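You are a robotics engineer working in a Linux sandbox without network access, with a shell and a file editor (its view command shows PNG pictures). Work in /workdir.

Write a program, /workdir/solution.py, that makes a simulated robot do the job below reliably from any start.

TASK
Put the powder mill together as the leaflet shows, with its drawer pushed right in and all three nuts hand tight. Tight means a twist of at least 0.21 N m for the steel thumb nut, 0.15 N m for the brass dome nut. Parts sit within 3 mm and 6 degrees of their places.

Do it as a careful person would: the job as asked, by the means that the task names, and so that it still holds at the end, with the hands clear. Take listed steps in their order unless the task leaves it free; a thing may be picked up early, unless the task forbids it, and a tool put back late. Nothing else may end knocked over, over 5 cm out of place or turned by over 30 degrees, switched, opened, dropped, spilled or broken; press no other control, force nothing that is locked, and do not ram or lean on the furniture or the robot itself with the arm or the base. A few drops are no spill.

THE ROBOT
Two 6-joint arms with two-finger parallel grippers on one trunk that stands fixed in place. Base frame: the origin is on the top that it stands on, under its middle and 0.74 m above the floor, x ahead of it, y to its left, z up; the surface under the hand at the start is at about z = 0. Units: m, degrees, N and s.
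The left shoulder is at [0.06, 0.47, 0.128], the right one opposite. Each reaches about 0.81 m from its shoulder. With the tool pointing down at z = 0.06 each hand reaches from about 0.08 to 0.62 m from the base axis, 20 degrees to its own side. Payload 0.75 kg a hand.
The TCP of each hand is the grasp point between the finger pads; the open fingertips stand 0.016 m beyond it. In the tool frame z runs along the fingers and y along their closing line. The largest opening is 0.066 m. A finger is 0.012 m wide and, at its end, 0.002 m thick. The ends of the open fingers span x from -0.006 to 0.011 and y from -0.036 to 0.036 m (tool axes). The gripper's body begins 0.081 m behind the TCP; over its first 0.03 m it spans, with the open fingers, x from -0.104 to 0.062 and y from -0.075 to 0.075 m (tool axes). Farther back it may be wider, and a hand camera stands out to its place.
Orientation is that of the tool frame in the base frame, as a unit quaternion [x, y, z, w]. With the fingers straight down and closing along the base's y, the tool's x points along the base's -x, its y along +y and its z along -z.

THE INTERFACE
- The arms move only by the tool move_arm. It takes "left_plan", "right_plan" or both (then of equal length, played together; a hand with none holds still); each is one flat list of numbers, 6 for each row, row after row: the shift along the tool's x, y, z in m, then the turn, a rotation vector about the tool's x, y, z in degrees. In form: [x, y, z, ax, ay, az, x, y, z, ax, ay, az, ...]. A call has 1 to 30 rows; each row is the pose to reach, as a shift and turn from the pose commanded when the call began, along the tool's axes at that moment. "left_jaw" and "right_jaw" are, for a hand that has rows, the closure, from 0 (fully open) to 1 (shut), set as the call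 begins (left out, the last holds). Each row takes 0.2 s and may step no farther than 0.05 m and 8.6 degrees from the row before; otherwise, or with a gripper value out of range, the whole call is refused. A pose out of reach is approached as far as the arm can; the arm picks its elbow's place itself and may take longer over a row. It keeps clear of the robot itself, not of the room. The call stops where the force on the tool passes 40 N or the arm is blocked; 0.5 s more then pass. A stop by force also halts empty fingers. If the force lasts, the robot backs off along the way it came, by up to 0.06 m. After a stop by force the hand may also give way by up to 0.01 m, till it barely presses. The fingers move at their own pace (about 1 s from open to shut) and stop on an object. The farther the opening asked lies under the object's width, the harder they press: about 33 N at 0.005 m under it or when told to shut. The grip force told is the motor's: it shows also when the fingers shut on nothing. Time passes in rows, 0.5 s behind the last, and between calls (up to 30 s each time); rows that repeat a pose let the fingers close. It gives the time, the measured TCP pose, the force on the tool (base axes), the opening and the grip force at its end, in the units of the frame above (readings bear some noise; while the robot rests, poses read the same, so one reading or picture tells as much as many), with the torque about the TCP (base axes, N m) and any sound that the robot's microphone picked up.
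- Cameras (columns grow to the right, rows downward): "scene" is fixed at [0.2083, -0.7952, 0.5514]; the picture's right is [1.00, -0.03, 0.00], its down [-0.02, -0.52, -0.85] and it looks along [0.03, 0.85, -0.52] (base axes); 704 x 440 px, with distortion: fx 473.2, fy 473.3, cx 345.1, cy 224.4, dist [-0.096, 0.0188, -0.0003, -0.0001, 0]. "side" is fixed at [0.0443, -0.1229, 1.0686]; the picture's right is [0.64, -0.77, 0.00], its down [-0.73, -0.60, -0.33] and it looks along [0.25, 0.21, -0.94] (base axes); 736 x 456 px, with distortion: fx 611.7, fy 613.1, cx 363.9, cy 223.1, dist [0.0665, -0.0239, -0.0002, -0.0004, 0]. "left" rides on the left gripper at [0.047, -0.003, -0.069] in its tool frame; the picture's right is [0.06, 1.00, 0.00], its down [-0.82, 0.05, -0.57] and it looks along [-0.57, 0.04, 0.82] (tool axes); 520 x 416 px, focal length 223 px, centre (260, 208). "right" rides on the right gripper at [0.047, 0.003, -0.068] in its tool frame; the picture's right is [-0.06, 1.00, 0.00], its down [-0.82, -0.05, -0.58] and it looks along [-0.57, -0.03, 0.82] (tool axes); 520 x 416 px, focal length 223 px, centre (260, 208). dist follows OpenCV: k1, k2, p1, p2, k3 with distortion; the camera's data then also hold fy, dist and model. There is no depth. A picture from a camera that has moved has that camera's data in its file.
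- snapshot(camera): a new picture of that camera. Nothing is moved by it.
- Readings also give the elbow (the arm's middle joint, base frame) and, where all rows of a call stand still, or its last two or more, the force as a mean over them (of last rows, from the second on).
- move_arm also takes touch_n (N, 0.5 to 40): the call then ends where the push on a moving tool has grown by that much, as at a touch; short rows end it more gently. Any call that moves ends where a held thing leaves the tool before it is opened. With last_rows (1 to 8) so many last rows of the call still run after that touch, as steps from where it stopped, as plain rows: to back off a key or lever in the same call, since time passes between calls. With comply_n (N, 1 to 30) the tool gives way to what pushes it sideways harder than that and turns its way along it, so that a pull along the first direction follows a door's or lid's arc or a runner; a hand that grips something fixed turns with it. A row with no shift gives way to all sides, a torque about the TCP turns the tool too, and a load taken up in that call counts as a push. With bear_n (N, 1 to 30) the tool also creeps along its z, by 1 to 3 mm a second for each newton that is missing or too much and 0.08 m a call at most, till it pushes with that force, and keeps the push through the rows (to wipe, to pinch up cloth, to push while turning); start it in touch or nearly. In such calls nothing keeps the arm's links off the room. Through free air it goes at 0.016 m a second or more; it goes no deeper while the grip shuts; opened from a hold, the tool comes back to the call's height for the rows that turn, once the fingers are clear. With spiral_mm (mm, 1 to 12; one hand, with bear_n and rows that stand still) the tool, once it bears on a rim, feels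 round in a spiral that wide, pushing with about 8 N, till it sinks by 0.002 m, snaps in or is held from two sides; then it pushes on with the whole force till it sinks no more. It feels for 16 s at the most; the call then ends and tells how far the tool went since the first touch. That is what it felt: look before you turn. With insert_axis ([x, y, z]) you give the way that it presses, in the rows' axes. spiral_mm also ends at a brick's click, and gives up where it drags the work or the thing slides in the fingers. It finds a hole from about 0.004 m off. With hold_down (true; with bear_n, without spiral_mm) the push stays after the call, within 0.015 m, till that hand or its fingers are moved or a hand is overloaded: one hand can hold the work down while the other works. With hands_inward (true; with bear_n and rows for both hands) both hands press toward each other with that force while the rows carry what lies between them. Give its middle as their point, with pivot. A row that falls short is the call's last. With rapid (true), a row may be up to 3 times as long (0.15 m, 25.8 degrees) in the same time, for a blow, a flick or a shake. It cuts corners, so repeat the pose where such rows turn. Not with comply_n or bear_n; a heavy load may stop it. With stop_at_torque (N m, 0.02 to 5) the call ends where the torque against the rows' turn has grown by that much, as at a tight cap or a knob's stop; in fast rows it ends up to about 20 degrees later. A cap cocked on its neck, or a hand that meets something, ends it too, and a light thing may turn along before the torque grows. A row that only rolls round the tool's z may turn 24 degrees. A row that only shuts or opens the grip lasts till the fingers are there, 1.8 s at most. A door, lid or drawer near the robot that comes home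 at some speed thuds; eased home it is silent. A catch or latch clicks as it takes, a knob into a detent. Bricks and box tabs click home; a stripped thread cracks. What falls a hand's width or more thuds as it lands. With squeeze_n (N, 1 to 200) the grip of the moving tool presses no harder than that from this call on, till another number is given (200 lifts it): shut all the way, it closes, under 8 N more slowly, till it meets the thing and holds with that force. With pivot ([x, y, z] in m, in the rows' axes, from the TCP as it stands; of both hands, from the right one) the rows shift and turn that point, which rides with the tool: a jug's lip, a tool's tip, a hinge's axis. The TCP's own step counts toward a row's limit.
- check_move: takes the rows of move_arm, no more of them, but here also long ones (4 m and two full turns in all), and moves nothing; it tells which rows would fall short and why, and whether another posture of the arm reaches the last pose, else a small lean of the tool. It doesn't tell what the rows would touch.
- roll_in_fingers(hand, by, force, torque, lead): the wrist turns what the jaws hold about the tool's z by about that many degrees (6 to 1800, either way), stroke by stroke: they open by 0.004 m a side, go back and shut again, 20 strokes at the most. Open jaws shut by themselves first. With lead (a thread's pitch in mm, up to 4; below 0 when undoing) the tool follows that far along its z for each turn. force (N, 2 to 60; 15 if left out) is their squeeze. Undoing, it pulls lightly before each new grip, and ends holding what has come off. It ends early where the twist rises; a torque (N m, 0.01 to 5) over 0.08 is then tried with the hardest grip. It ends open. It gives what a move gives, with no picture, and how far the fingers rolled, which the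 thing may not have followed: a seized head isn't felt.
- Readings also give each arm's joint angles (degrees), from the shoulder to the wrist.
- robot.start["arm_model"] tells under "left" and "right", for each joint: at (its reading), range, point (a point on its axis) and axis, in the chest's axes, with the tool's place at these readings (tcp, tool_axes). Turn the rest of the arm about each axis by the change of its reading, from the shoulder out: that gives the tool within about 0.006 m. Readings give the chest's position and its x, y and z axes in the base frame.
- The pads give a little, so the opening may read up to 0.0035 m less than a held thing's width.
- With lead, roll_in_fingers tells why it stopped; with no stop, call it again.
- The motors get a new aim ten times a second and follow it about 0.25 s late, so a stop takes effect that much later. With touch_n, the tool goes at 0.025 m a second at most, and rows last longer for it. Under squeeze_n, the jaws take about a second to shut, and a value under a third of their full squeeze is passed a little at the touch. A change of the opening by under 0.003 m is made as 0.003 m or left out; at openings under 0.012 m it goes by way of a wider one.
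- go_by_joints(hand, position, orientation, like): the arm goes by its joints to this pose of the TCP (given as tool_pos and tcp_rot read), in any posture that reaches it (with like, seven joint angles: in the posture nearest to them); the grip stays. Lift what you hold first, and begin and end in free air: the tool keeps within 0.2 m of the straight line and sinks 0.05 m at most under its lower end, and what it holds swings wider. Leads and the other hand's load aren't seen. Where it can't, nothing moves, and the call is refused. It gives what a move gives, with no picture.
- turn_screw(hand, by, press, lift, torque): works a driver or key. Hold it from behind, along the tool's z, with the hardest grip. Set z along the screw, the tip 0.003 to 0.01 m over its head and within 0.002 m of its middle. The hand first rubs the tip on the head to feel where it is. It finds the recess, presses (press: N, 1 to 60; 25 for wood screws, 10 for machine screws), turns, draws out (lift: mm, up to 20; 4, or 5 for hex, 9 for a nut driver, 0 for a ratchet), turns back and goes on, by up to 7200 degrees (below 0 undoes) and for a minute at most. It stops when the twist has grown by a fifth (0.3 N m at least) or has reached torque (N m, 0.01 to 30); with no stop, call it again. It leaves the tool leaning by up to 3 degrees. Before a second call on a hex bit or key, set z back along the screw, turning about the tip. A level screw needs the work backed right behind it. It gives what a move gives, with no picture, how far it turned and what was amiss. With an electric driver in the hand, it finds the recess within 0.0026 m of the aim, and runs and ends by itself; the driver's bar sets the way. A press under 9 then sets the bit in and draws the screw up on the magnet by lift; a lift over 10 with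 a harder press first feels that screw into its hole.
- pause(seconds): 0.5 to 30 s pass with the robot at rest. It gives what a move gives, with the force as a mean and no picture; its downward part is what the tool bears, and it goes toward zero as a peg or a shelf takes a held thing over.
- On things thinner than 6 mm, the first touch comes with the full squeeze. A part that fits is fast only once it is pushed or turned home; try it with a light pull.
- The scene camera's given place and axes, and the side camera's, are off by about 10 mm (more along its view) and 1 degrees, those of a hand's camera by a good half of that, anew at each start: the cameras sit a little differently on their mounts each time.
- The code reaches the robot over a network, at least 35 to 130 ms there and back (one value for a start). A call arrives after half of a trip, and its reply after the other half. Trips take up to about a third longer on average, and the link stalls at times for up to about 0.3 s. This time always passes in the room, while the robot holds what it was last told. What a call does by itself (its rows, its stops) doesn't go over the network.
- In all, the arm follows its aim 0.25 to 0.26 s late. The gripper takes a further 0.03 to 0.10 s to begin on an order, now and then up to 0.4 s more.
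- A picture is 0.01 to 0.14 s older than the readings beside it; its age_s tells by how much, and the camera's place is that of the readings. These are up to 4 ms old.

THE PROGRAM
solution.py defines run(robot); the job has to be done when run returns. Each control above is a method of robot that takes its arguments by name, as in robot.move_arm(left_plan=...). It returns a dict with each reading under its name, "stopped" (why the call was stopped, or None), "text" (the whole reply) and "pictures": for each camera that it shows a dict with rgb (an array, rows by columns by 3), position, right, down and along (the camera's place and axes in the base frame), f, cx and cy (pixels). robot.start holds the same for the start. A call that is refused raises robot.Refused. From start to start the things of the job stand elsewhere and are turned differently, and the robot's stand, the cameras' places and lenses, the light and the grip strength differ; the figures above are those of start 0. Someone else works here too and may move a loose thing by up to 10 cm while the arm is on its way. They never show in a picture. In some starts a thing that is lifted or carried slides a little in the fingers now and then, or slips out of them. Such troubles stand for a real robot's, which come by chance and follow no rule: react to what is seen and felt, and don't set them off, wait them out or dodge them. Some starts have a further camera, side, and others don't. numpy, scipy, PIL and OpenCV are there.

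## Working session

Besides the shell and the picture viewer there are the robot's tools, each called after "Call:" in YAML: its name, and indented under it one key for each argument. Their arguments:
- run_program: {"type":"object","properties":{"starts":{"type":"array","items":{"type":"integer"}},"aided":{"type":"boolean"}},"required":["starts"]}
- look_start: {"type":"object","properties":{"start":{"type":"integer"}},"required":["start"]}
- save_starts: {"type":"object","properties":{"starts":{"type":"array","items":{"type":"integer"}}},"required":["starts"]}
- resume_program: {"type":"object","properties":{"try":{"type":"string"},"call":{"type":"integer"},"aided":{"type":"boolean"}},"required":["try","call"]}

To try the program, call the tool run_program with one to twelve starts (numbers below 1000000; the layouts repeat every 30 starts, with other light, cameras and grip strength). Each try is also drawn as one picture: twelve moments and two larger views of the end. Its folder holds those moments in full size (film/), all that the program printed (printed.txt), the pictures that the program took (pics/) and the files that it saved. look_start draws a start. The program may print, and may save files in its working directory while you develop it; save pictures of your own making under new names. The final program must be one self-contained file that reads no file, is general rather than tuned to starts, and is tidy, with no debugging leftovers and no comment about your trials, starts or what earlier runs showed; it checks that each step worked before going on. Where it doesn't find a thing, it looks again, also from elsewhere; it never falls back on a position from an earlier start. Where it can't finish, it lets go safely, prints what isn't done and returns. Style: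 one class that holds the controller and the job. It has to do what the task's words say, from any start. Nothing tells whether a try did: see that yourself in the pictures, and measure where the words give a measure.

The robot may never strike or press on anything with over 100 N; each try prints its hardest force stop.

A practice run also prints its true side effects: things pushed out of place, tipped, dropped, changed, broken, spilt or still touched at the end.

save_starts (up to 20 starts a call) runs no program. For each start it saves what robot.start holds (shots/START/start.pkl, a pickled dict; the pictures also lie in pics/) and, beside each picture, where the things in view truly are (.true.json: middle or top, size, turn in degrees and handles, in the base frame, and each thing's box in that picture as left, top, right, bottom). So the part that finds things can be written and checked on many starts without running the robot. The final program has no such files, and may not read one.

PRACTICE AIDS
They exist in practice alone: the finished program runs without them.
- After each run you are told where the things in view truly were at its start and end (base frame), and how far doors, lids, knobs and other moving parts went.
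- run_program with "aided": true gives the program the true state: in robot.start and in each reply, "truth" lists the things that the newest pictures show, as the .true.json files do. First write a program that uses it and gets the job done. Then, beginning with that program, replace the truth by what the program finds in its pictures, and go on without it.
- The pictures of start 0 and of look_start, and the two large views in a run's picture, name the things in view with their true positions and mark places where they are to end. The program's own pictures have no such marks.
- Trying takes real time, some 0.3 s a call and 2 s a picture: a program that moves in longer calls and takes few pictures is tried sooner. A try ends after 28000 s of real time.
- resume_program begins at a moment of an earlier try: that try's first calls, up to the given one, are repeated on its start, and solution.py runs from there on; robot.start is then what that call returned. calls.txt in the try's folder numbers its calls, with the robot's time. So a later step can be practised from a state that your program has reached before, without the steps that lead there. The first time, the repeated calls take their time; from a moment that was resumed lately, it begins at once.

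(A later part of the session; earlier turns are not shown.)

View /workdir/tmp/b.png

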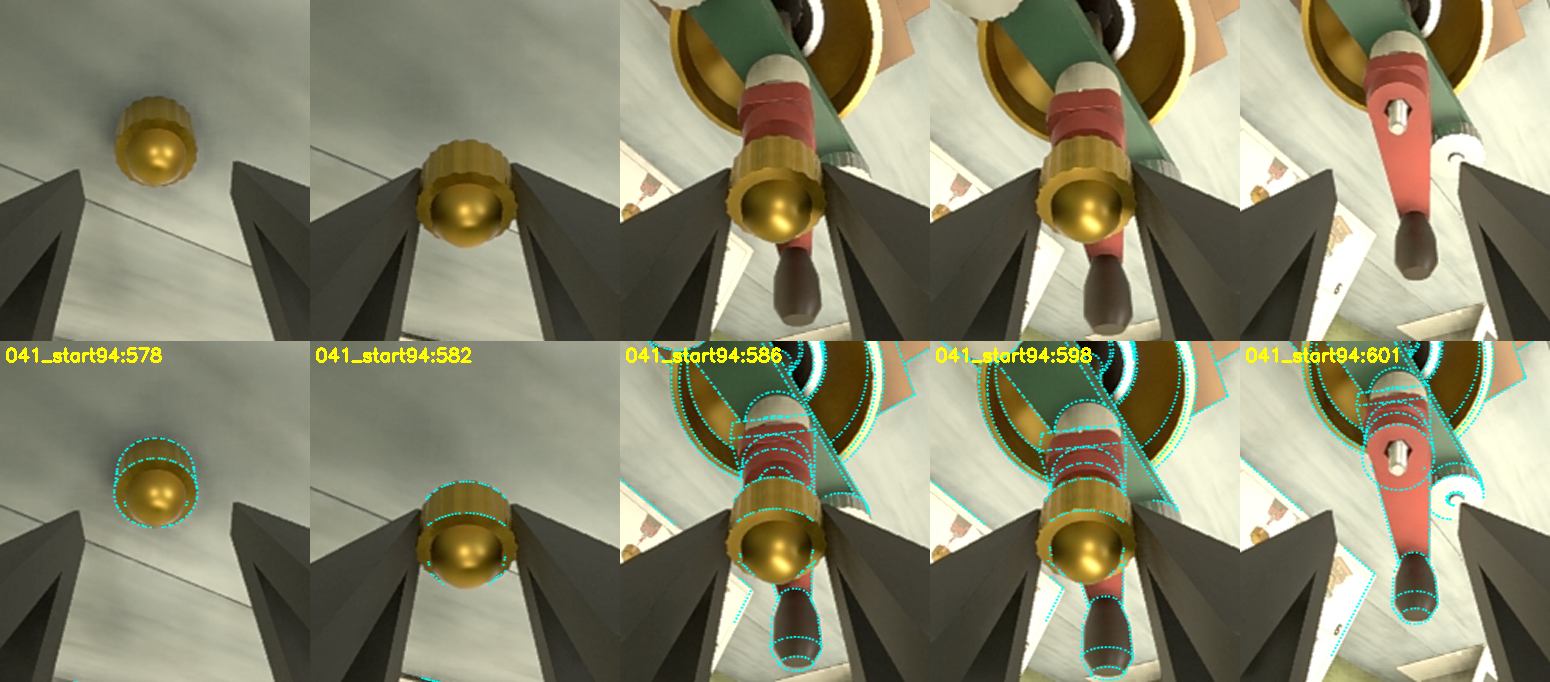

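View /workdir/tmp/a.png

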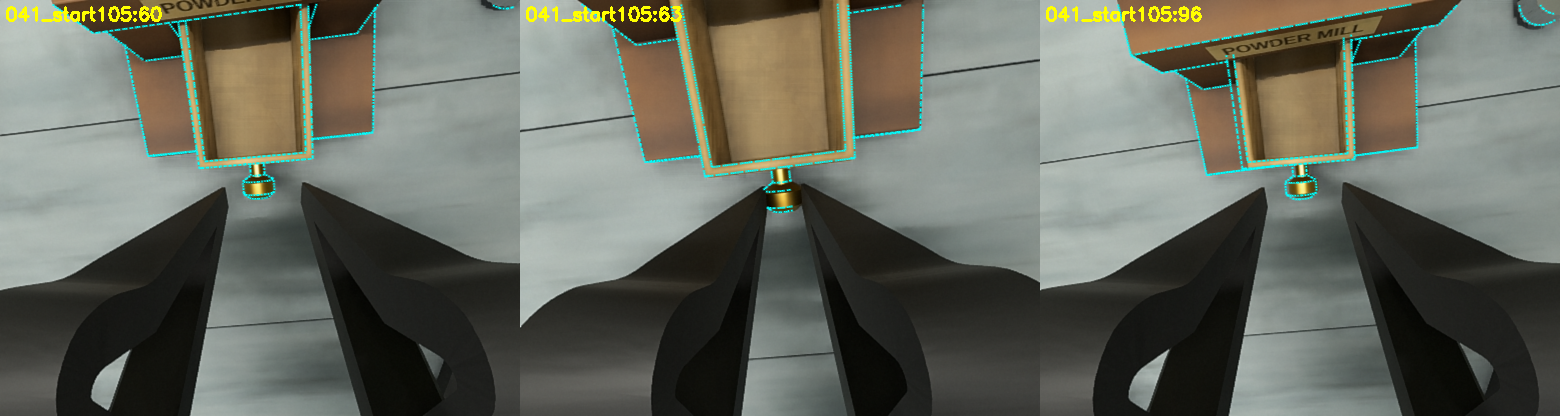

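```bash
cd /workdir; wc -l src/*.py; cat src/36_parts.py; cat src/40_state.py
```

```text
  180 src/10_head.py
  203 src/20_shapes.py
  137 src/30_vision.py
   33 src/35_map.py
  103 src/36_parts.py
  170 src/37_find.py
  215 src/40_state.py
  122 src/50_motion.py
  174 src/60_plan.py
  107 src/65_survey.py
  214 src/70_handle.py
  293 src/80_job.py
 1951 total

# ---------------------------------------------------------------------------- the parts

ANY_TURN = range(0, 360, 15)
HEX_TURNS = range(0, 360, 60)
LEANS = (0, 10, -10, 20, -20, 30, -30, 40, -40, 50, -50, 60, -60)
FROM_BELOW = (125, -125, 140, -140)


def pinch(point, width, floor, cost=0, flips=(0, 180), leans=LEANS):
    """A way to hold a part.

    point lies between the pads, width is the thickness there and floor the least height of the
    fingertips, in mm of the part's frame. cost counts against it in planning; flips and leans
    are the turns of the hand about the vertical and about its closing line that suit it.
    """
    return Record(point=np.array(point) * MM, width=width * MM, floor=floor * MM, cost=cost,
                  flips=flips, leans=leans)


def handling(turns, level, entries, *pinches, thread=0):
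    """How a part is put in.

    turns leave it looking the same, and level is the height of its seat in the mill. entries
    are the heights over the seat at which it meets something, and thread is the way that it
    is screwed down, all in mm.
    """
    return Record(turns=turns, level=level * MM, entries=np.array(entries) * MM, pinches=pinches,
                  thread=thread * MM)


def round_pinches(height, width, floor):
    """A round part is held by its middle, or a little aside where room is tight."""
    return pinch((0, 0, height), width, floor), pinch((2.5, 0, height), width, floor + 1, cost=3)


HANDLING = {
    'drawer': handling((0,), 7.7, (0,), pinch((-20, 0, 24), 55.4, 12),
                       pinch((-34, 0, 24), 55.4, 12, cost=2), pinch((25, 0, 24), 55.4, 12, cost=2)),
    'ring burr': handling(ANY_TURN, 62, (22, 8), *round_pinches(16, 45, 10),
                          pinch((0, 0, 7), 45.6, -99, leans=FROM_BELOW)),
    'spindle': handling(HEX_TURNS, 50, (36, 12), pinch((0, 0, 119), 10, 113),
                        pinch((3, 0, 56), 12, 38, cost=8, leans=LEANS[7:])),
    'hopper': handling(ANY_TURN, 70, (122, 51, 14), pinch((0, 41.4, 46), 4.5, 39),
                       pinch((0, 0, 7), 54, -99, leans=FROM_BELOW)),
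    'bridge bar': handling((0, 180), 130, (61, 47, 27), pinch((0, 0, 6), 22, 2),
                           pinch((28, 0, 6), 22, 2, cost=4), pinch((58, 0, 6), 22, 2, cost=7)),
    'thumb nut': handling(ANY_TURN, 142, (15,), *round_pinches(7, 27.6, 2),
                          pinch((0, 0, 3), 27.6, -99, leans=FROM_BELOW), thread=7),
    'collar': handling(ANY_TURN, 142, (49, 35), *round_pinches(10, 24, 3)),
    'crank': handling((0,), 160, (31, 18), pinch((2, 0, 7), 24.5, 2), pinch((35, 0, 6), 21, 2, cost=3),
                      pinch((75.3, 0, 31), 22, 22, cost=5, flips=range(0, 360, 18))),
    'dome nut': handling(ANY_TURN, 178, (13,), *round_pinches(7, 25, 2), thread=7),
}
KNOB = pinch((-59, 0, 18.8), 17.4, 5, leans=(22, -22, 30, -30))
LOOSE_PARTS = ('drawer', 'ring burr', 'hopper', 'bridge bar', 'thumb nut 1', 'thumb nut 2', 'collar',
               'crank', 'dome nut')
TIPS = {'ring burr': (91.5, 180), 'spindle': (93.4,), 'hopper': (65, 180, 30),
        'thumb nut': (90,), 'collar': (90,), 'crank': (85, -85), 'dome nut': (90,)}
DRAWER_NOSE = shift(x=43.6 * MM)
DRAWER_OUT, DRAWER_ENTERED, DRAWER_STARTED, DRAWER_HOME = np.array([-107, -88, -68, -8]) * MM
CRANK_POINTS = 210
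CRANK_STOP = shift(x=0.072, z=0.186) @ turn('y', -98)
LOOKOUT = shift(x=0.16, z=0.2) @ turn('y', -95)
NUDGES = [np.eye(4)] * 2 + [turn('z', angle) @ shift(x=radius * MM) @ turn('z', -angle)
                            for radius in (1.3, 2.6) for angle in (0, 180, 60, 240, 120, 300)]
TWISTS = [turn('z', angle) for angle in (0, 0, 6, -6, 12, -12, 18, -18, 24, -24, 30)]
STROKE = 160
FIRM_PUSH = 22

# pads is the height of the grip on a nut, step the turn between two readings of the twist; the
# twists that are aimed at and that are enough leave a margin over what the task asks.
NUTS = {'thumb nut': Record(pads=11.5 * MM, pitch=1.17 * MM, step=5, aim=0.32, enough=0.235),
        'dome nut': Record(pads=6 * MM, pitch=1.1 * MM, step=7, aim=0.24, enough=0.175)}


def kind_of(name):
    return name.rstrip(' 12')


def tipped_rests(kind):
    """The poses in which a part can lie after a fall: first on its side, then upturned or propped."""
    for angle in TIPS.get(kind, ()):
        skin = apply(turn('x', angle), SHAPES[kind].skin)
        yield shift(*-skin.mean(0)[:2], -skin[:, 2].min()) @ turn('x', angle)


def grasp_pose(hold, flip, lean):
    """The pose of the TCP in a part's frame, with the tool leaning about its closing line."""
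    grasp = shift(*hold.point) @ turn('z', flip) @ turn('y', lean) @ DOWN @ inverse(PAD)
    lowest = apply(grasp, finger_hull(0, 1, (0, 20)))[:, 2].min()
    return shift(z=max(0, hold.floor - lowest)) @ grasp


def gape(hold):
    """The opening with which the fingers come down round a part."""
    return min(OPENING, hold.width + 15 * MM)


def ajar(hold):
    """The opening with which the fingers let go."""
    return min(OPENING, hold.width + 9 * MM)


# ---------------------------------------------------------------------------- the job

ARM_DOUBT = block_diag(spread(1.5, 1.5, 2, 0.3, 0.3, 0.3), np.diag([1.5, 1.5, 1.5, 2.5, 2, 1.5]) ** 2)
SLACK_DOUBT = np.diag([0.1, 0.12, 0.12, 0.2, 0.2, 0.2]) ** 2
MOUNT_DOUBT = spread(5.5, 5.5, 10, 0.5, 0.5, 0.5)
FIT_DOUBT = spread(0.15, 0.15, 0.2, 0.1, 0.1, 0.1)
FIXED = np.zeros((6, 6))

# A view is the left TCP's place, its turn toward the middle and its lean; the right one mirrors it.
VIEWS = ((0.27, 0.1, 0.28, 90, 0), (0.37, 0.2, 0.28, 90, 0), (0.32, 0.3, 0.28, 0, 8),
         (0.24, 0.22, 0.28, -35, 0), (0.16, 0.2, 0.28, 0, 0), (0.28, 0.45, 0.28, 80, 0))
FAR_VIEWS = ((0.47, 0.46, 0.305, 90, 0), (0.43, 0.28, 0.305, 80, 0))


class MillAssembly:
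    """The controller and the job."""

    def __init__(self, robot):
        self.robot = robot
        self.random = np.random.default_rng(0)
        self.state = np.zeros(0)
        self.cov = np.zeros((0, 0))
        self.things = {}
        self.mishaps = 0
        self.sought = None
        self.upset = set()
        self.clutter = np.zeros(MAP_SIZE, np.float32)
        self.arms = [Record(name=name, side=side, parent=None, anchor=None, load=None,
                            slot=self.new_slot(block_diag(ARM_DOUBT, SLACK_DOUBT)),
                            trim=np.zeros((2, 6)), watcher=None)
                     for name, side in SIDES.items()]
        self.read(robot.start)
        for arm in self.arms:
            arm.aim = arm.fitted_at = arm.joints
            mount = (inverse(arm_links(arm.side, arm.joints)[2])
                     @ camera_pose(robot.start['pictures'][arm.name]))
            arm.camera = Record(parent=arm, anchor=mount, slot=self.new_slot(MOUNT_DOUBT))
        self.add_thing('trunk', 'trunk', np.eye(4))

    # ------------------------------------------------------------------ what is where

    def new_slot(self, covariance):
        start = len(self.state)
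        self.state = np.r_[self.state, np.zeros(len(covariance))]
        self.cov = block_diag(self.cov, covariance)
        return np.arange(start, len(self.state))

    def add_thing(self, name, kind, pose, doubt=FIXED):
        thing = self.things.get(name) or Record(name=name, kind=kind, shape=SHAPES[kind],
                                                slot=self.new_slot(FIXED))
        self.things[name] = thing
        self.attach(thing, None, pose, doubt)
        return thing

    def attach(self, thing, parent, pose, doubt=FIXED):
        """Forgets where a thing was: it is now at this pose, and moves with that parent."""
        thing.parent = parent
        thing.anchor = pose if parent is None else inverse(self.pose(parent)) @ pose
        self.state[thing.slot] = 0
        self.cov[thing.slot, :] = self.cov[:, thing.slot] = 0
        self.cov[np.ix_(thing.slot, thing.slot)] = doubt

    def tool(self, arm, joints, state=None):
        """Where the TCP truly is at these joint readings."""
        base, offset, slack = (self.state if state is None else state)[arm.slot].reshape(3, 6)
        foot = shoulder(arm.side)
        return (shift(*foot) @ twist(base) @ shift(*-foot)
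                @ arm_links(arm.side, joints + offset + slack)[2])

    def joints_for(self, arm, tool):
        """The joint readings at which the TCP truly is at this pose."""
        base, offset, slack = self.state[arm.slot].reshape(3, 6)
        foot = shoulder(arm.side)
        upright = shift(*foot) @ inverse(twist(base)) @ shift(*-foot)
        return arm_joints(arm.side, upright @ tool) - offset - slack

    def pose(self, item, picture=None, state=None):
        """The pose of a hand, a camera or a thing, now or when a picture was taken."""
        state = self.state if state is None else state
        if item.anchor is None:
            return self.tool(item, picture.joints[item.name] if picture else item.joints, state)
        local = item.anchor @ twist(state[item.slot])
        return local if item.parent is None else self.pose(item.parent, picture, state) @ local

    def in_view(self, thing, picture, state):
        """A thing's pose in the camera, and how its twist changes with the state."""
        def seen(values):
            return (inverse(self.pose(picture.arm.camera, picture, values))
                    @ self.pose(thing, picture, values))

        pose, slopes = seen(state), np.zeros((6, len(state)))
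        back, chains = inverse(pose), [set(), set()]
        for chain, item in zip(chains, (thing, picture.arm.camera)):
            while item is not None:
                chain.update(item.slot)
                item = item.parent
        for k in chains[0] ^ chains[1]:
            nudged = state.copy()
            nudged[k] += 1e-5
            change = (back @ seen(nudged)) / 1e-5
            slopes[:, k] = *change[:3, 3], *np.degrees([change[2, 1], change[0, 2], change[1, 0]])
        return pose, slopes

    def scene(self, picture, without):
        """The shapes and poses, in the camera's frame, of all things but one."""
        to_camera = inverse(self.pose(picture.arm.camera, picture))
        return [(thing.shape, to_camera @ self.pose(thing, picture))
                for thing in self.things.values() if thing is not without]

    def fit(self, thing, picture, moved):
        """Lays the edges of a thing, which may have moved by a covariance, on a picture.

        Returns the state that this suggests, and how well the edges then agree. A mere glimpse
        of the mill isn't used, as it would mislead the arms.
        """
        fewest = 60 if thing.name == 'mill' else 12
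        others, state, cov = self.scene(picture, thing), self.state, self.cov.copy()
        cov[np.ix_(thing.slot, thing.slot)] += moved
        pose, slopes = self.in_view(thing, picture, state)
        points, normals = visible_edges(picture, thing.shape, pose, others)
        if len(points) < fewest:
            return Record(agreement=-1)
        guess = pose @ twist(search_pose(picture, pose, slopes @ cov @ slopes.T + FIT_DOUBT,
                                         points, normals, self.random))
        for reach in (3, 2.5, 2, 1.5):
            points, normals = visible_edges(picture, thing.shape, guess, others)
            if len(points) < fewest:
                return Record(agreement=-1)
            information, pull = edge_evidence(picture, guess, points, normals, reach)
            pose, slopes = self.in_view(thing, picture, state)
            miss = untwist(inverse(guess) @ pose) + slopes @ (self.state - state)
            link = cov @ slopes.T
            doubt = slopes @ link + FIT_DOUBT
            blend = inverse(np.eye(6) + information @ doubt)
            push = blend @ (pull - information @ miss)
            state = self.state + link @ push
            guess = guess @ twist(miss + doubt @ push)
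        agreement = edge_agreement(picture, picture.field, guess, np.zeros((1, 6)), points, normals)[0]
        surprise = np.sqrt(push @ doubt @ push)
        cov -= link @ blend @ information @ link.T
        return Record(state=state, cov=(cov + cov.T) / 2, agreement=agreement * (surprise < 6))

    def find(self, thing, picture, least=0.3, moved=FIXED, scales=(1,)):
        """Corrects the state by a thing's edges in a picture. Returns whether they were found.

        Each wider scale of how the thing has moved is believed only if it fits clearly better.
        """
        best = None
        for rank, scale in enumerate(scales):
            fit = self.fit(thing, picture, scale ** 2 * moved)
            if fit.agreement - 0.1 * rank > least:
                best, least = fit, fit.agreement - 0.1 * rank
            if least > 0.65:
                break
        if best:
            self.state, self.cov = best.state, best.cov
        return best is not None

    def snapshot(self, arm):
        return self.robot.snapshot(camera=arm.name)['pictures'][arm.name]

    def as_picture(self, arm, shot):
        picture = develop(shot)
        picture.arm, picture.width = arm, arm.width
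        picture.joints = {each.name: each.joints for each in self.arms}
        picture.joints[arm.name] = arm_joints(arm.side, camera_pose(shot) @ inverse(arm.camera.anchor))
        return picture

    def mask_hands(self, picture):
        """Blanks in a picture the fingers beside its camera, and the other hand."""
        camera = picture.arm.camera
        to_camera = inverse(camera.anchor @ twist(self.state[camera.slot]))
        for side in (1, -1):
            finger, root = (finger_hull(picture.width, side, (start, 72)) for start in (0, 54))
            for hull in (np.vstack([finger, [-0.04, side * picture.width / 2, -0.09]]),
                         np.vstack([root, root + [0, 0.1 * side, 0], [-0.04, 0.15 * side, -0.09]])):
                pixels = project(picture, apply(to_camera, hull)).round().astype(np.int32)
                cv2.fillConvexPoly(picture.free, cv2.convexHull(pixels), 0)
        other = self.other(picture.arm)
        to_camera = inverse(self.pose(camera, picture)) @ self.pose(other, picture)
        for hull in [*(finger_hull(other.width, side, (0, 95)) for side in (1, -1)), GRIPPER_BODY]:
            blank(picture.free, picture, apply(to_camera, hull))
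        picture.free = cv2.erode(picture.free, np.ones((5, 5), np.uint8))

    def calibrate_mount(self, picture):
        """Finds the camera's place on the gripper from the fingers in its picture."""
        arm = picture.arm
        fingers = Record(name='fingers', shape=finger_edges(picture.width), parent=arm,
                         anchor=np.eye(4), slot=self.new_slot(FIXED))
        best = max((self.fit(fingers, picture, FIXED) for _ in range(8)), key=lambda fit: fit.agreement)
        if best.agreement < 0.55:
            raise Mishap(f'the {arm.name} fingers are not seen')
        self.state, self.cov = best.state, best.cov

    def age_slack(self, picture):
        """What was learnt of the slack in the joints fades as the arm moves on."""
        arm = picture.arm
        kept = np.exp(-np.abs(picture.joints[arm.name] - arm.fitted_at).sum() / 80 - 0.02)
        arm.fitted_at, slot = picture.joints[arm.name], arm.slot[12:]
        self.state[slot] *= kept
        self.cov[slot, :] *= kept
        self.cov[:, slot] *= kept
        self.cov[np.ix_(slot, slot)] += (1 - kept ** 2) * SLACK_DOUBT

    def look(self, arm):
        """A new picture from a hand's camera, already used to locate that hand by the mill."""
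        picture = self.as_picture(arm, self.snapshot(arm))
        self.mask_hands(picture)
        self.age_slack(picture)
        if 'mill' in self.things:
            self.find(self.things['mill'], picture)
        picture.camera = self.pose(arm.camera, picture)
        return picture
```

```bash
cd /workdir; cat src/70_handle.py
```

```text
    # ------------------------------------------------------------------ taking and putting

    def see(self, arm, part, moved, least):
        """Whether a new picture shows the part about where it is thought to be."""
        return self.find(part, self.look(arm), least, moved, (1, 3))

    def take(self, part, grip):
        """Comes down round a part, correcting by pictures, and shuts the fingers on it."""
        def over(lift):
            return shift(z=lift) @ self.pose(part) @ grip.grasp

        arm, hold, self.sought = grip.arm, grip.hold, part.name
        self.attach(part, None, self.pose(part) @ turn('z', grip.turn))
        skin, tipped = apply(self.pose(part), part.shape.skin), tilt(self.pose(part)) > 15
        yaws = tipped or len(HANDLING[part.kind].turns) < 3
        above = min(skin[:, 2].max() - apply(over(0), FINGERTIP * UP)[2], 0.022) + 6 * MM
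        doubt = spread_of(shift(*-skin.mean(0)) @ self.pose(part),
                          spread(1, 1, tipped / 2, tipped, tipped, yaws))
        astray = 3 if tipped or part.name in LOOSE_PARTS else 1.2
        self.travel(arm, self.within_reach(arm, over(above + 0.022)), gape(hold))
        for lift, error, least in ((above, astray, 0.35), (0, 0.5, 0.28)):
            if not self.see(arm, part, error ** 2 * doubt, least - 0.025 * min(self.mishaps, 4)):
                raise Mishap(f'the {part.name} is not where it was')
            self.settle(arm, over(lift), 1.2 * MM, stride=0.012 if lift else 0.006)
        lying = self.pose(part)
        self.set_jaws(arm, 0)
        if not max(0.3 * MM, hold.width - 5 * MM) < arm.width < hold.width + 3 * MM:
            raise Mishap(f'the fingers missed the {part.name}')
        tool = self.pose(arm)
        across = apply(inverse(tool) @ lying, hold.point)[1]
        self.attach(part, arm, tool @ shift(y=-across) @ inverse(tool) @ lying,
                    spread(0.8, 0.8, 0.8, 1.5, 1.5, 1.5 * yaws))
        arm.load, arm.hold, arm.watcher = part, hold, None

    def carry(self, arm, pose):
        """The pose of the tool that brings its load to this pose."""
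        return pose @ inverse(self.held(arm))

    def offset(self, part, seat):
        """The twist from a seat to where the part is."""
        return untwist(inverse(seat) @ self.pose(part))

    def check_load(self, arm):
        """Finds the load between the fingers, where it may have slid or swung."""
        slid = spread_of(inverse(PAD) @ self.held(arm), spread(0.7, 0.1, 0.7, 0.4, 2, 0.4))
        if arm.watcher and self.find(arm.load, self.look(arm.watcher), 0.4, slid, (0.5, 2, 7)):
            self.find(arm.load, self.look(arm), 0.4)
        else:
            self.find(arm.load, self.look(arm), 0.3, slid, (0.5, 2, 7))

    def shows_underside(self, arm):
        """Whether the thumb nut in the fingers is upside down, which can't be told from afar."""
        nut, picture, fits = arm.load, self.look(arm), []
        anchors = nut.anchor, nut.anchor @ shift(z=nut.shape.skin[:, 2].max()) @ DOWN
        for anchor in anchors:
            nut.anchor = anchor
            fits.append(self.fit(nut, picture, FIXED).agreement)
        nut.anchor = anchors[np.argmax(fits)]
        return self.upside_down(nut)

    def post_watcher(self, arm):
        """Brings the other hand's camera to where it sees the load swing, if it can get there."""
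        watcher, reliefs = self.other(arm), grown(self.relief(hand=arm))
        posts = [shift(*self.pose(arm.load)[:2, 3]) @ turn('z', watcher.side * angle) @ LOOKOUT
                 for angle in range(50, 170, 10)]
        costs = [self.effort(watcher, post, 0, reliefs, gripper_points(OPENING))
                 - 4 * abs(post[:3, 2] @ self.pose(arm)[:3, 1]) for post in posts]
        if min(costs) < np.inf:
            self.travel(watcher, posts[np.argmin(costs)], OPENING, alone=False)
            arm.watcher = watcher

    def back_out(self, arm):
        """Draws the drawer that a hand holds out of its opening."""
        seat = self.seat('drawer')
        way = DRAWER_OUT - self.offset(arm.load, seat)[0]
        self.slide(arm, shift(*way * seat[:3, 0]) @ self.pose(arm), 3 * MM, free=False)

    def lift(self, arm):
        """Raises the load off the bench, or clear of what it is threaded on in the mill."""
        part, rise = arm.load, 0.03
        off = self.offset(part, self.seat(part.name))
        if part.kind == 'drawer' and np.linalg.norm(off[:2] * [1, 4]) < -DRAWER_OUT:
            self.back_out(arm)
        elif np.linalg.norm(off[:2]) < 0.02:
            rise = HANDLING[part.kind].entries[0] + 0.012 - off[2]
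        if rise > 0:
            self.slide(arm, shift(z=rise) @ self.pose(arm))
        if part.kind != 'spindle':
            self.check_load(arm)

    def bring(self, arm, seat, entries):
        """Takes the load over a seat and lines it up anew above each entry."""
        self.travel(arm, self.carry(arm, shift(z=entries[0] + 0.012) @ seat()))
        arm.watcher = None
        if arm.load.kind == 'spindle':
            self.post_watcher(arm)
        self.check_load(arm)
        for entry in entries:
            self.line_up(arm, lambda: shift(z=entry + 4 * MM) @ seat())

    def line_up(self, arm, place):
        """Holds the load at a place until a picture no longer shows it to be off."""
        for _ in range(3):
            self.settle(arm, self.carry(arm, place()), 0.7 * MM, self.held(arm)[:3, 3])
            self.check_load(arm)
            off = self.offset(arm.load, place())
            if np.linalg.norm(off[:2]) < 1.3 * MM and np.linalg.norm(off[3:]) < 3:
                break

    def press(self, arm, seat, way=-UP, push=5 * MM):
        """Moves the load one way to a pose and by push beyond, or until something stops it.

        Returns how far short of the pose it is.
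        """
        left = goal = way @ (seat - self.pose(arm.load))[:3, 3]
        while goal > -push and left - goal < max(push, 5.5 * MM):
            goal = max(goal - 4 * MM, -push)
            tool = self.carry(arm, shift(*-goal * way) @ seat)
            if way[2] < -0.9:
                self.creep(arm, tool, self.held(arm)[:3, 3], free=False)
            else:
                self.slide(arm, tool, 2.5 * MM, free=False)
            left = way @ (seat - self.pose(arm.load))[:3, 3]
            if left - goal > 2.5 * MM and -way[2] * arm.force[2] > FIRM_PUSH:
                break
        return left

    def lower(self, arm, seat, tries=NUDGES, near=3 * MM, push=5 * MM):
        """Lowers the load on to its seat; where it catches, backs off and tries a little aside.

        A small gap that outlasts many tries is more likely misjudged than real.
        """
        left = None
        for count, aside in enumerate(tries):
            if count:
                self.slide(arm, shift(z=4 * MM) @ self.pose(arm), free=False)
                self.check_load(arm)
                self.line_up(arm, lambda: seat() @ aside @ shift(z=left + 4 * MM))
            left = self.press(arm, seat() @ aside, push=push)
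            self.check_load(arm)
            left = min(left, self.offset(arm.load, seat())[2])
            if left < near + 0.15 * MM * count:
                return
        raise Mishap(f'the {arm.load.name} does not go down')

    def let_go(self, arm):
        part, arm.load = arm.load, None
        self.attach(part, None, self.pose(part))
        return part

    def lose_load(self, arm):
        """Notes where to look first for a load that has slipped: on its seat, if it was over that."""
        part = self.let_go(arm)
        seat = self.seat(part.name) @ shift(z=HANDLING[part.kind].thread)
        off = self.offset(part, seat)
        if np.linalg.norm(off[:2]) < 0.01:
            self.attach(part, self.things['mill'], seat @ turn('z', off[5]))
        elif part.kind == 'spindle':
            self.attach(part, None, self.spindle_stand())
        raise Mishap(f'the {part.name} slipped out of the fingers')

    def release(self, arm):
        self.let_go(arm)
        self.set_jaws(arm, ajar(arm.hold))
        self.rise(arm, 0.035)

    def set_down(self, arm, spot):
        """Puts the load on a free spot of the bench."""
        part = arm.load
        self.bring(arm, lambda: spot, [0.013])
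        self.lower(arm, lambda: spot, near=8 * MM, push=2 * MM)
        self.release(arm)
        self.attach(part, None, spot)

    def move_on_bench(self, part, relay):
        self.take(part, relay.grip)
        self.lift(relay.grip.arm)
        self.set_down(relay.grip.arm, relay.spot)

    def set_aside(self, part):
        """Moves a part to a free spot, if it can be taken. Returns whether it could."""
        relay = self.plan_relay(part, self.rate_grips(part, [], 0, HANDLING[part.kind].pinches), onward=False)
        if relay.cost < np.inf:
            self.move_on_bench(part, relay)
        return relay.cost < np.inf

    def loose_parts(self):
        return [self.things[name] for name in LOOSE_PARTS if self.things[name].parent is None]

    def fetch(self, part, seats):
        """Takes a part with a grip that suits one of the seats, moving things first if need be."""
        way = HANDLING[part.kind]
        for _ in range(4):
            if self.upside_down(part):
                self.set_aside(part)
            grips = self.rate_grips(part, seats, way.entries[0] + 0.012, way.pinches)
            grip = min(grips, key=lambda grip: grip.cost + grip.take + grip.put)
            cost = grip.cost + grip.take + grip.put
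            relay = self.plan_relay(part, grips) if cost > 7 and part.name in LOOSE_PARTS else None
            if relay and relay.cost + 1.5 < cost:
                self.move_on_bench(part, relay)
            elif cost < np.inf:
                self.take(part, grip)
                if not (part.kind in self.upset & {'thumb nut'} and self.shows_underside(grip.arm)):
                    self.lift(grip.arm)
                    return grip
                self.release(grip.arm)
            else:
                near = [other for other in self.loose_parts() if other is not part
                        and np.linalg.norm(self.offset(other, self.pose(part))[:3]) < 0.13]
                if not any(self.set_aside(other) for other in self.random.permutation(near)):
                    break
        raise Mishap(f'there is no way to take the {part.name}')
```

```bash
cd /workdir; cat src/80_job.py
```

```text
    # ------------------------------------------------------------------ the steps

    def seat(self, name):
        """Where a part belongs in the mill."""
        side = {'thumb nut 1': 1, 'thumb nut 2': -1}.get(name, 0)
        return (self.pose(self.things['mill']) @ shift(0, side * POST * MM, HANDLING[kind_of(name)].level)
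                @ turn('z', 90 if name == 'bridge bar' else 0))

    def confirm(self, arm, part, seat):
        """Checks by a picture that a part lies on its seat; from then on it belongs to the mill."""
        mill, yaws = self.things['mill'], 2 * (len(HANDLING[part.kind].turns) < 3)
        for _ in range(3):
            self.attach(part, mill, seat())
            seen = self.see(arm, part, spread(0.8, 0.8, 1, 1, 1, yaws), 0.3)
            off = self.offset(part, seat())
            if seen and np.linalg.norm(off[:3]) < 3 * MM and np.linalg.norm(off[3:]) < 6:
                return self.attach(part, mill, seat() @ turn('z', off[5]))
            self.rise(arm, 0.015)
            self.roll(arm, -15 * np.sign(self.wound(arm)))
        self.attach(part, mill if seen else None, self.pose(part))
        raise Mishap(f'the {part.name} is not on its seat')

    def put_in(self, name):
        """Takes a part and lowers it on to its seat, or on to the start of its thread."""
        def seat(angle):
            return self.seat(name) @ shift(z=way.thread) @ turn('z', angle)

        part, way = self.things[name], HANDLING[kind_of(name)]
        angles, tries = way.turns, NUDGES
        if name == 'crank':
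            flats = heading(inverse(self.seat(name)) @ self.pose(self.things['spindle']))
            angles, tries = flats + np.array(HEX_TURNS), TWISTS
        grip = self.fetch(part, [seat(angle) for angle in angles])
        place = functools.partial(seat, angles[grip.seat])
        self.bring(grip.arm, place, way.entries - way.thread)
        self.lower(grip.arm, place, tries)
        self.release(grip.arm)
        self.confirm(grip.arm.watcher or grip.arm, part, place)

    def clear_doorway(self):
        """Moves aside the parts that stand where the drawer has to pass."""
        for part in self.loose_parts():
            points = apply(inverse(self.pose(self.things['mill'])) @ self.pose(part), part.shape.skin)
            inside = (points > DOORWAY.min(0)) & (points < DOORWAY.max(0))
            if part.kind != 'drawer' and inside[:, :2].all(1).any() and not self.set_aside(part):
                raise Mishap(f'the {part.name} is in the way of the drawer')

    def start_drawer(self):
        """Slides the drawer, nose down on the mill's foot, a little way into its opening."""
        def seat(x, sunk=0, dip=5):
            dipped = DRAWER_NOSE @ turn('y', dip) @ inverse(DRAWER_NOSE)
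            return self.seat('drawer') @ shift(x, 0, -sunk) @ dipped

        drawer, inward = self.things['drawer'], self.seat('drawer')[:3, 0]
        self.clear_doorway()
        arm = self.fetch(drawer, [seat(DRAWER_STARTED, dip=0)]).arm
        self.bring(arm, lambda: seat(DRAWER_OUT), [0])
        for sunk in (1.5 * MM, 3 * MM, 0, 4.5 * MM):
            self.press(arm, seat(DRAWER_OUT), push=sunk)
            if self.press(arm, seat(DRAWER_ENTERED, sunk), inward, 0) < 5 * MM:
                self.slide(arm, self.carry(arm, seat(DRAWER_ENTERED, dip=1)), 3 * MM, free=False)
                self.press(arm, seat(DRAWER_STARTED, dip=1), inward, 0)
            self.check_load(arm)
            reached = self.offset(drawer, self.seat('drawer'))
            if reached[0] > DRAWER_ENTERED:
                self.release(arm)
                level = twist(reached * [1, 1, 0, 0, 0, 1])
                return self.attach(drawer, self.things['mill'], self.seat('drawer') @ level)
            self.back_out(arm)
            self.line_up(arm, lambda: seat(DRAWER_OUT, -4 * MM))
        raise Mishap('the drawer catches at the opening')

    def shut_drawer(self):
        """Takes the drawer by its knob and guides it right in. After a mishap it stays in the mill."""
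        def home():
            return self.seat('drawer') @ shift(x=DRAWER_HOME)

        drawer = self.things['drawer']
        grip = min(self.rate_grips(drawer, [home() @ shift(x=-6 * MM)], 0.04, [KNOB]),
                   key=lambda grip: grip.cost + grip.take + grip.put)
        if grip.take + grip.put == np.inf:
            raise Mishap("the drawer's knob is out of reach")
        try:
            self.take(drawer, grip)
            self.check_load(grip.arm)
            for push in (7 * MM, 13 * MM):
                if self.press(grip.arm, home(), home()[:3, 0], push) < 5 * MM:
                    break
            self.release(grip.arm)
            self.confirm(grip.arm, drawer, home)
        finally:
            grip.arm.load = None
            self.attach(drawer, self.things['mill'], self.pose(drawer))

    # ------------------------------------------------------------------ the nuts

    def over_nut(self, arm, name, height, wound=-STROKE):
        """The tool's pose for turning a nut that stands this far over its seat."""
        centre = apply(self.seat(name), np.array([0, 0, height + NUTS[kind_of(name)].pads]))
        joints = self.joints_for(arm, self.within_reach(arm, shift(*centre) @ DOWN @ shift(z=-PAD[2, 3])))
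        return self.tool(arm, np.r_[joints[:5], -arm.side * wound]) @ shift(x=-1.5 * MM)

    def wound(self, arm):
        """How far the hand is turned clockwise from the middle of its range."""
        return -arm.side * arm.joints[5]

    def grip_nut(self, arm, name, height, wound=-STROKE):
        """Winds the open hand back over a nut, shuts the fingers on it and bears down lightly."""
        hold = HANDLING[kind_of(name)].pinches[0]
        aside = (self.over_nut(arm, name, height, self.wound(arm)) - self.pose(arm))[:3, 3]
        if np.linalg.norm([*aside[:2], max(0, aside[2])]) > 3 * MM:
            self.settle(arm, shift(*aside[:2], max(0, aside[2])) @ self.pose(arm), 1.5 * MM)
        if self.roll(arm, wound - self.wound(arm), stop_at_torque=0.3)['stopped']:
            raise Mishap(f'the fingers catch beside the {name}')
        self.look(arm)
        self.settle(arm, self.over_nut(arm, name, height, wound), point=PAD[:3, 3], stride=0.006)
        self.set_jaws(arm, 0)
        if abs(arm.width + 1.5 * MM - hold.width) > 3.5 * MM:
            raise Mishap(f'the fingers missed the {name}')
        self.creep(arm, shift(z=-1 * MM) @ self.pose(arm), PAD[:3, 3], free=False)

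    def twist_felt(self, arm, reply):
        """The torque against a clockwise turn of the hand."""
        return -np.dot(reply[arm.name + '_moment'], self.pose(arm)[:3, 2])

    def draw_up(self, arm, nut, idle):
        """Turns a snug nut on in small steps, to the twist aimed at or until the fingers slip.

        idle is the twist that reads when the nut turns freely. Returns the two highest twists.
        """
        twists, width, place = [0, 0], arm.width, self.pose(arm)[:3, 3]
        while self.wound(arm) < STROKE and np.mean(twists[-2:]) < nut.aim and len(twists) < 14:
            twists.append(self.twist_felt(arm, self.roll(arm, nut.step, step=3, rest=3)) - idle)
            if abs(arm.width - width) > 1 * MM or np.linalg.norm(self.pose(arm)[:3, 3] - place) > 2.5 * MM:
                break
        return sorted(twists)[-2:]

    def reach_nut(self, name, height):
        """Brings the nearer hand, ajar, above a nut. Returns its arm."""
        arm = min(self.arms, key=lambda arm: np.linalg.norm(self.seat(name)[:3, 3] - shoulder(arm.side)))
        above = self.within_reach(arm, shift(z=0.025) @ self.over_nut(arm, name, height))
        self.travel(arm, above, ajar(HANDLING[kind_of(name)].pinches[0]))
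        return arm

    def crank_direction(self, arm):
        """Finds which way the crank points, in the mill's frame."""
        def agreement(angle):
            pose = inverse(picture.camera) @ self.seat('crank') @ turn('z', angle)
            points, normals = visible_edges(picture, crank.shape, pose, others)
            if not len(points):
                return 0
            along = sample(picture.coarse, project(picture, apply(pose, points))[None])[0]
            return np.sum(along * doubled(normals)) / (len(points) + 40)

        crank = self.things['crank']
        for _ in range(3):
            picture = self.look(arm)
            others = self.scene(picture, crank)
            angle = max(range(0, 360, 3), key=agreement)
            self.attach(crank, self.things['mill'], self.seat('crank') @ turn('z', angle))
            if self.find(crank, picture, 0.45, spread(0.5, 0.5, 0.7, 1, 1.5, 2)):
                return heading(inverse(self.seat('crank')) @ self.pose(crank))
            self.roll(arm, -70 if self.wound(arm) > 0 else 70)
        raise Mishap('the crank is not seen')

    def block_crank(self, arm):
        """Holds the shut fingers in the crank's way, so that the spindle can't turn along."""
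        crank, angles = heading(self.pose(self.things['crank'])), arm.side * np.array([95, 115, 75])
        angle = next(angle for angle in angles if abs(wrapped(angle - crank)) > 19.9)
        stop = shift(*self.pose(self.things['mill'])[:2, 3]) @ turn('z', angle) @ CRANK_STOP
        self.travel(arm, stop @ shift(z=-0.1), 0, alone=False)
        self.look(arm)
        self.settle(arm, stop, 2 * MM)

    def tighten(self, name):
        """Screws a nut down stroke by stroke, until it has borne the twist in four readings."""
        part, nut, hold = self.things[name], NUTS[kind_of(name)], HANDLING[kind_of(name)].pinches[0]
        if part.parent is None:
            self.put_in(name)
        height, idle, borne = self.offset(part, self.seat(name))[2], [], []
        arm = self.reach_nut(name, height)
        if self.mishaps:
            self.confirm(arm, part, lambda: self.seat(name) @ shift(z=height))
        if name == 'dome nut':
            self.crank_direction(arm)
            self.block_crank(self.other(arm))
        while sum(twist > nut.enough for twist in borne) < 4:
            if len(idle) > 14 or len(borne) > 30:
                raise Mishap(f'the {name} does not get tight')
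            self.grip_nut(arm, name, height)
            start = self.wound(arm)
            reply = self.roll(arm, STROKE - start, step=16, stop_at_torque=0.1)
            height = max(0, height - nut.pitch * (self.wound(arm) - start) / 360)
            self.attach(part, self.things['mill'], self.seat(name) @ shift(z=height))
            if reply['stopped']:
                borne += self.draw_up(arm, nut, np.median(idle or [0.05]))
            else:
                idle, borne = [*idle, self.twist_felt(arm, reply)], []
            self.set_jaws(arm, ajar(hold))
        if name == 'dome nut':
            self.slide(self.other(arm), self.pose(self.other(arm)) @ shift(z=-0.1))
        self.rise(arm, 0.03)
        self.confirm(arm, part, lambda: self.seat(name))

    def point_crank(self):
        """Turns the crank, by the tight dome nut, to the direction that the leaflet shows."""
        arm = self.reach_nut('dome nut', 0)
        for _ in range(4):
            way = (self.crank_direction(arm) - CRANK_POINTS + 40) % 360 - 40
            if abs(way) < 2.5:
                return
            self.grip_nut(arm, 'dome nut', 0, -way / 2)
            self.roll(arm, way, step=11)
            self.set_jaws(arm, ajar(HANDLING['dome nut'].pinches[0]))
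            self.rise(arm, 0.025)
        raise Mishap('the crank does not point the right way')

    # ------------------------------------------------------------------ the whole job

    def prepare(self):
        """Finds where each camera sits on its gripper."""
        self.ease_off(self.arms)
        for arm in self.arms:
            self.calibrate_mount(self.as_picture(arm, self.snapshot(arm)))

    def free_hands(self):
        """Puts down what the hands hold and draws them back."""
        self.ease_off(self.arms)
        for arm in self.arms:
            if arm.load:
                self.lift(arm)
                self.set_down(arm, self.spot_for_load(arm))
            elif self.pose(arm)[2, 3] < 0.26:
                self.set_jaws(arm, min(OPENING, arm.width + 9 * MM))
                self.slide(arm, self.within_reach(arm, self.pose(arm) @ shift(z=-0.04)))

    def spot_for_load(self, arm):
        """The free spot on which a hand most easily puts down what it holds."""
        part, reliefs = arm.load, grown(self.relief())
        grip = Record(arm=arm, hold=arm.hold, grasp=inverse(self.held(arm)))
        if part.kind == 'spindle':
            spots = [self.spindle_stand() @ turn('z', angle) for angle in HEX_TURNS]
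        else:
            spots = [spot @ turn('z', angle) for spot in self.free_spots(part, np.zeros(3))
                     for angle in HANDLING[part.kind].turns[::3]]
        effort, which = self.easiest(grip, shift(z=5 * MM) @ spots, 0.04, reliefs, ajar)
        if effort == np.inf:
            raise Mishap(f'there is no room to put down the {part.name}')
        return spots[which]

    def steps(self):
        def put(name):
            return f'put in the {name}', lambda: self.put_in(name)

        def tighten(name):
            return f'tighten the {name}', lambda: self.tighten(name)

        return [('find the cameras', self.prepare), ('look over the bench', self.survey),
                ('start the drawer', self.start_drawer), ('push the drawer in', self.shut_drawer),
                put('ring burr'), put('spindle'), put('hopper'), put('bridge bar'),
                put('thumb nut 1'), put('thumb nut 2'), tighten('thumb nut 1'), tighten('thumb nut 2'),
                put('collar'), put('crank'), put('dome nut'), tighten('dome nut'),
                ('turn the crank to its place', self.point_crank),
                ('clear the hands', lambda: [self.park(arm) for arm in self.arms])]

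    def attempt(self, title, step):
        """Does a step; after a mishap, frees the hands, looks round and tries again."""
        self.mishaps = 0
        while self.mishaps < 9:
            try:
                if self.mishaps:
                    self.free_hands()
                    self.search()
                step()
                return True
            except (Mishap, self.robot.Refused) as mishap:
                print(f'{title}: {mishap}')
                self.mishaps += 1
        return False

    def run(self):
        steps = self.steps()
        while steps and self.attempt(*steps[0]):
            del steps[0]
        if steps:
            self.attempt('let go', self.free_hands)
            print('Not done: ' + '; '.join(title for title, _ in steps))
        else:
            print('The mill is put together.')


def run(robot):
    MillAssembly(robot).run()
```

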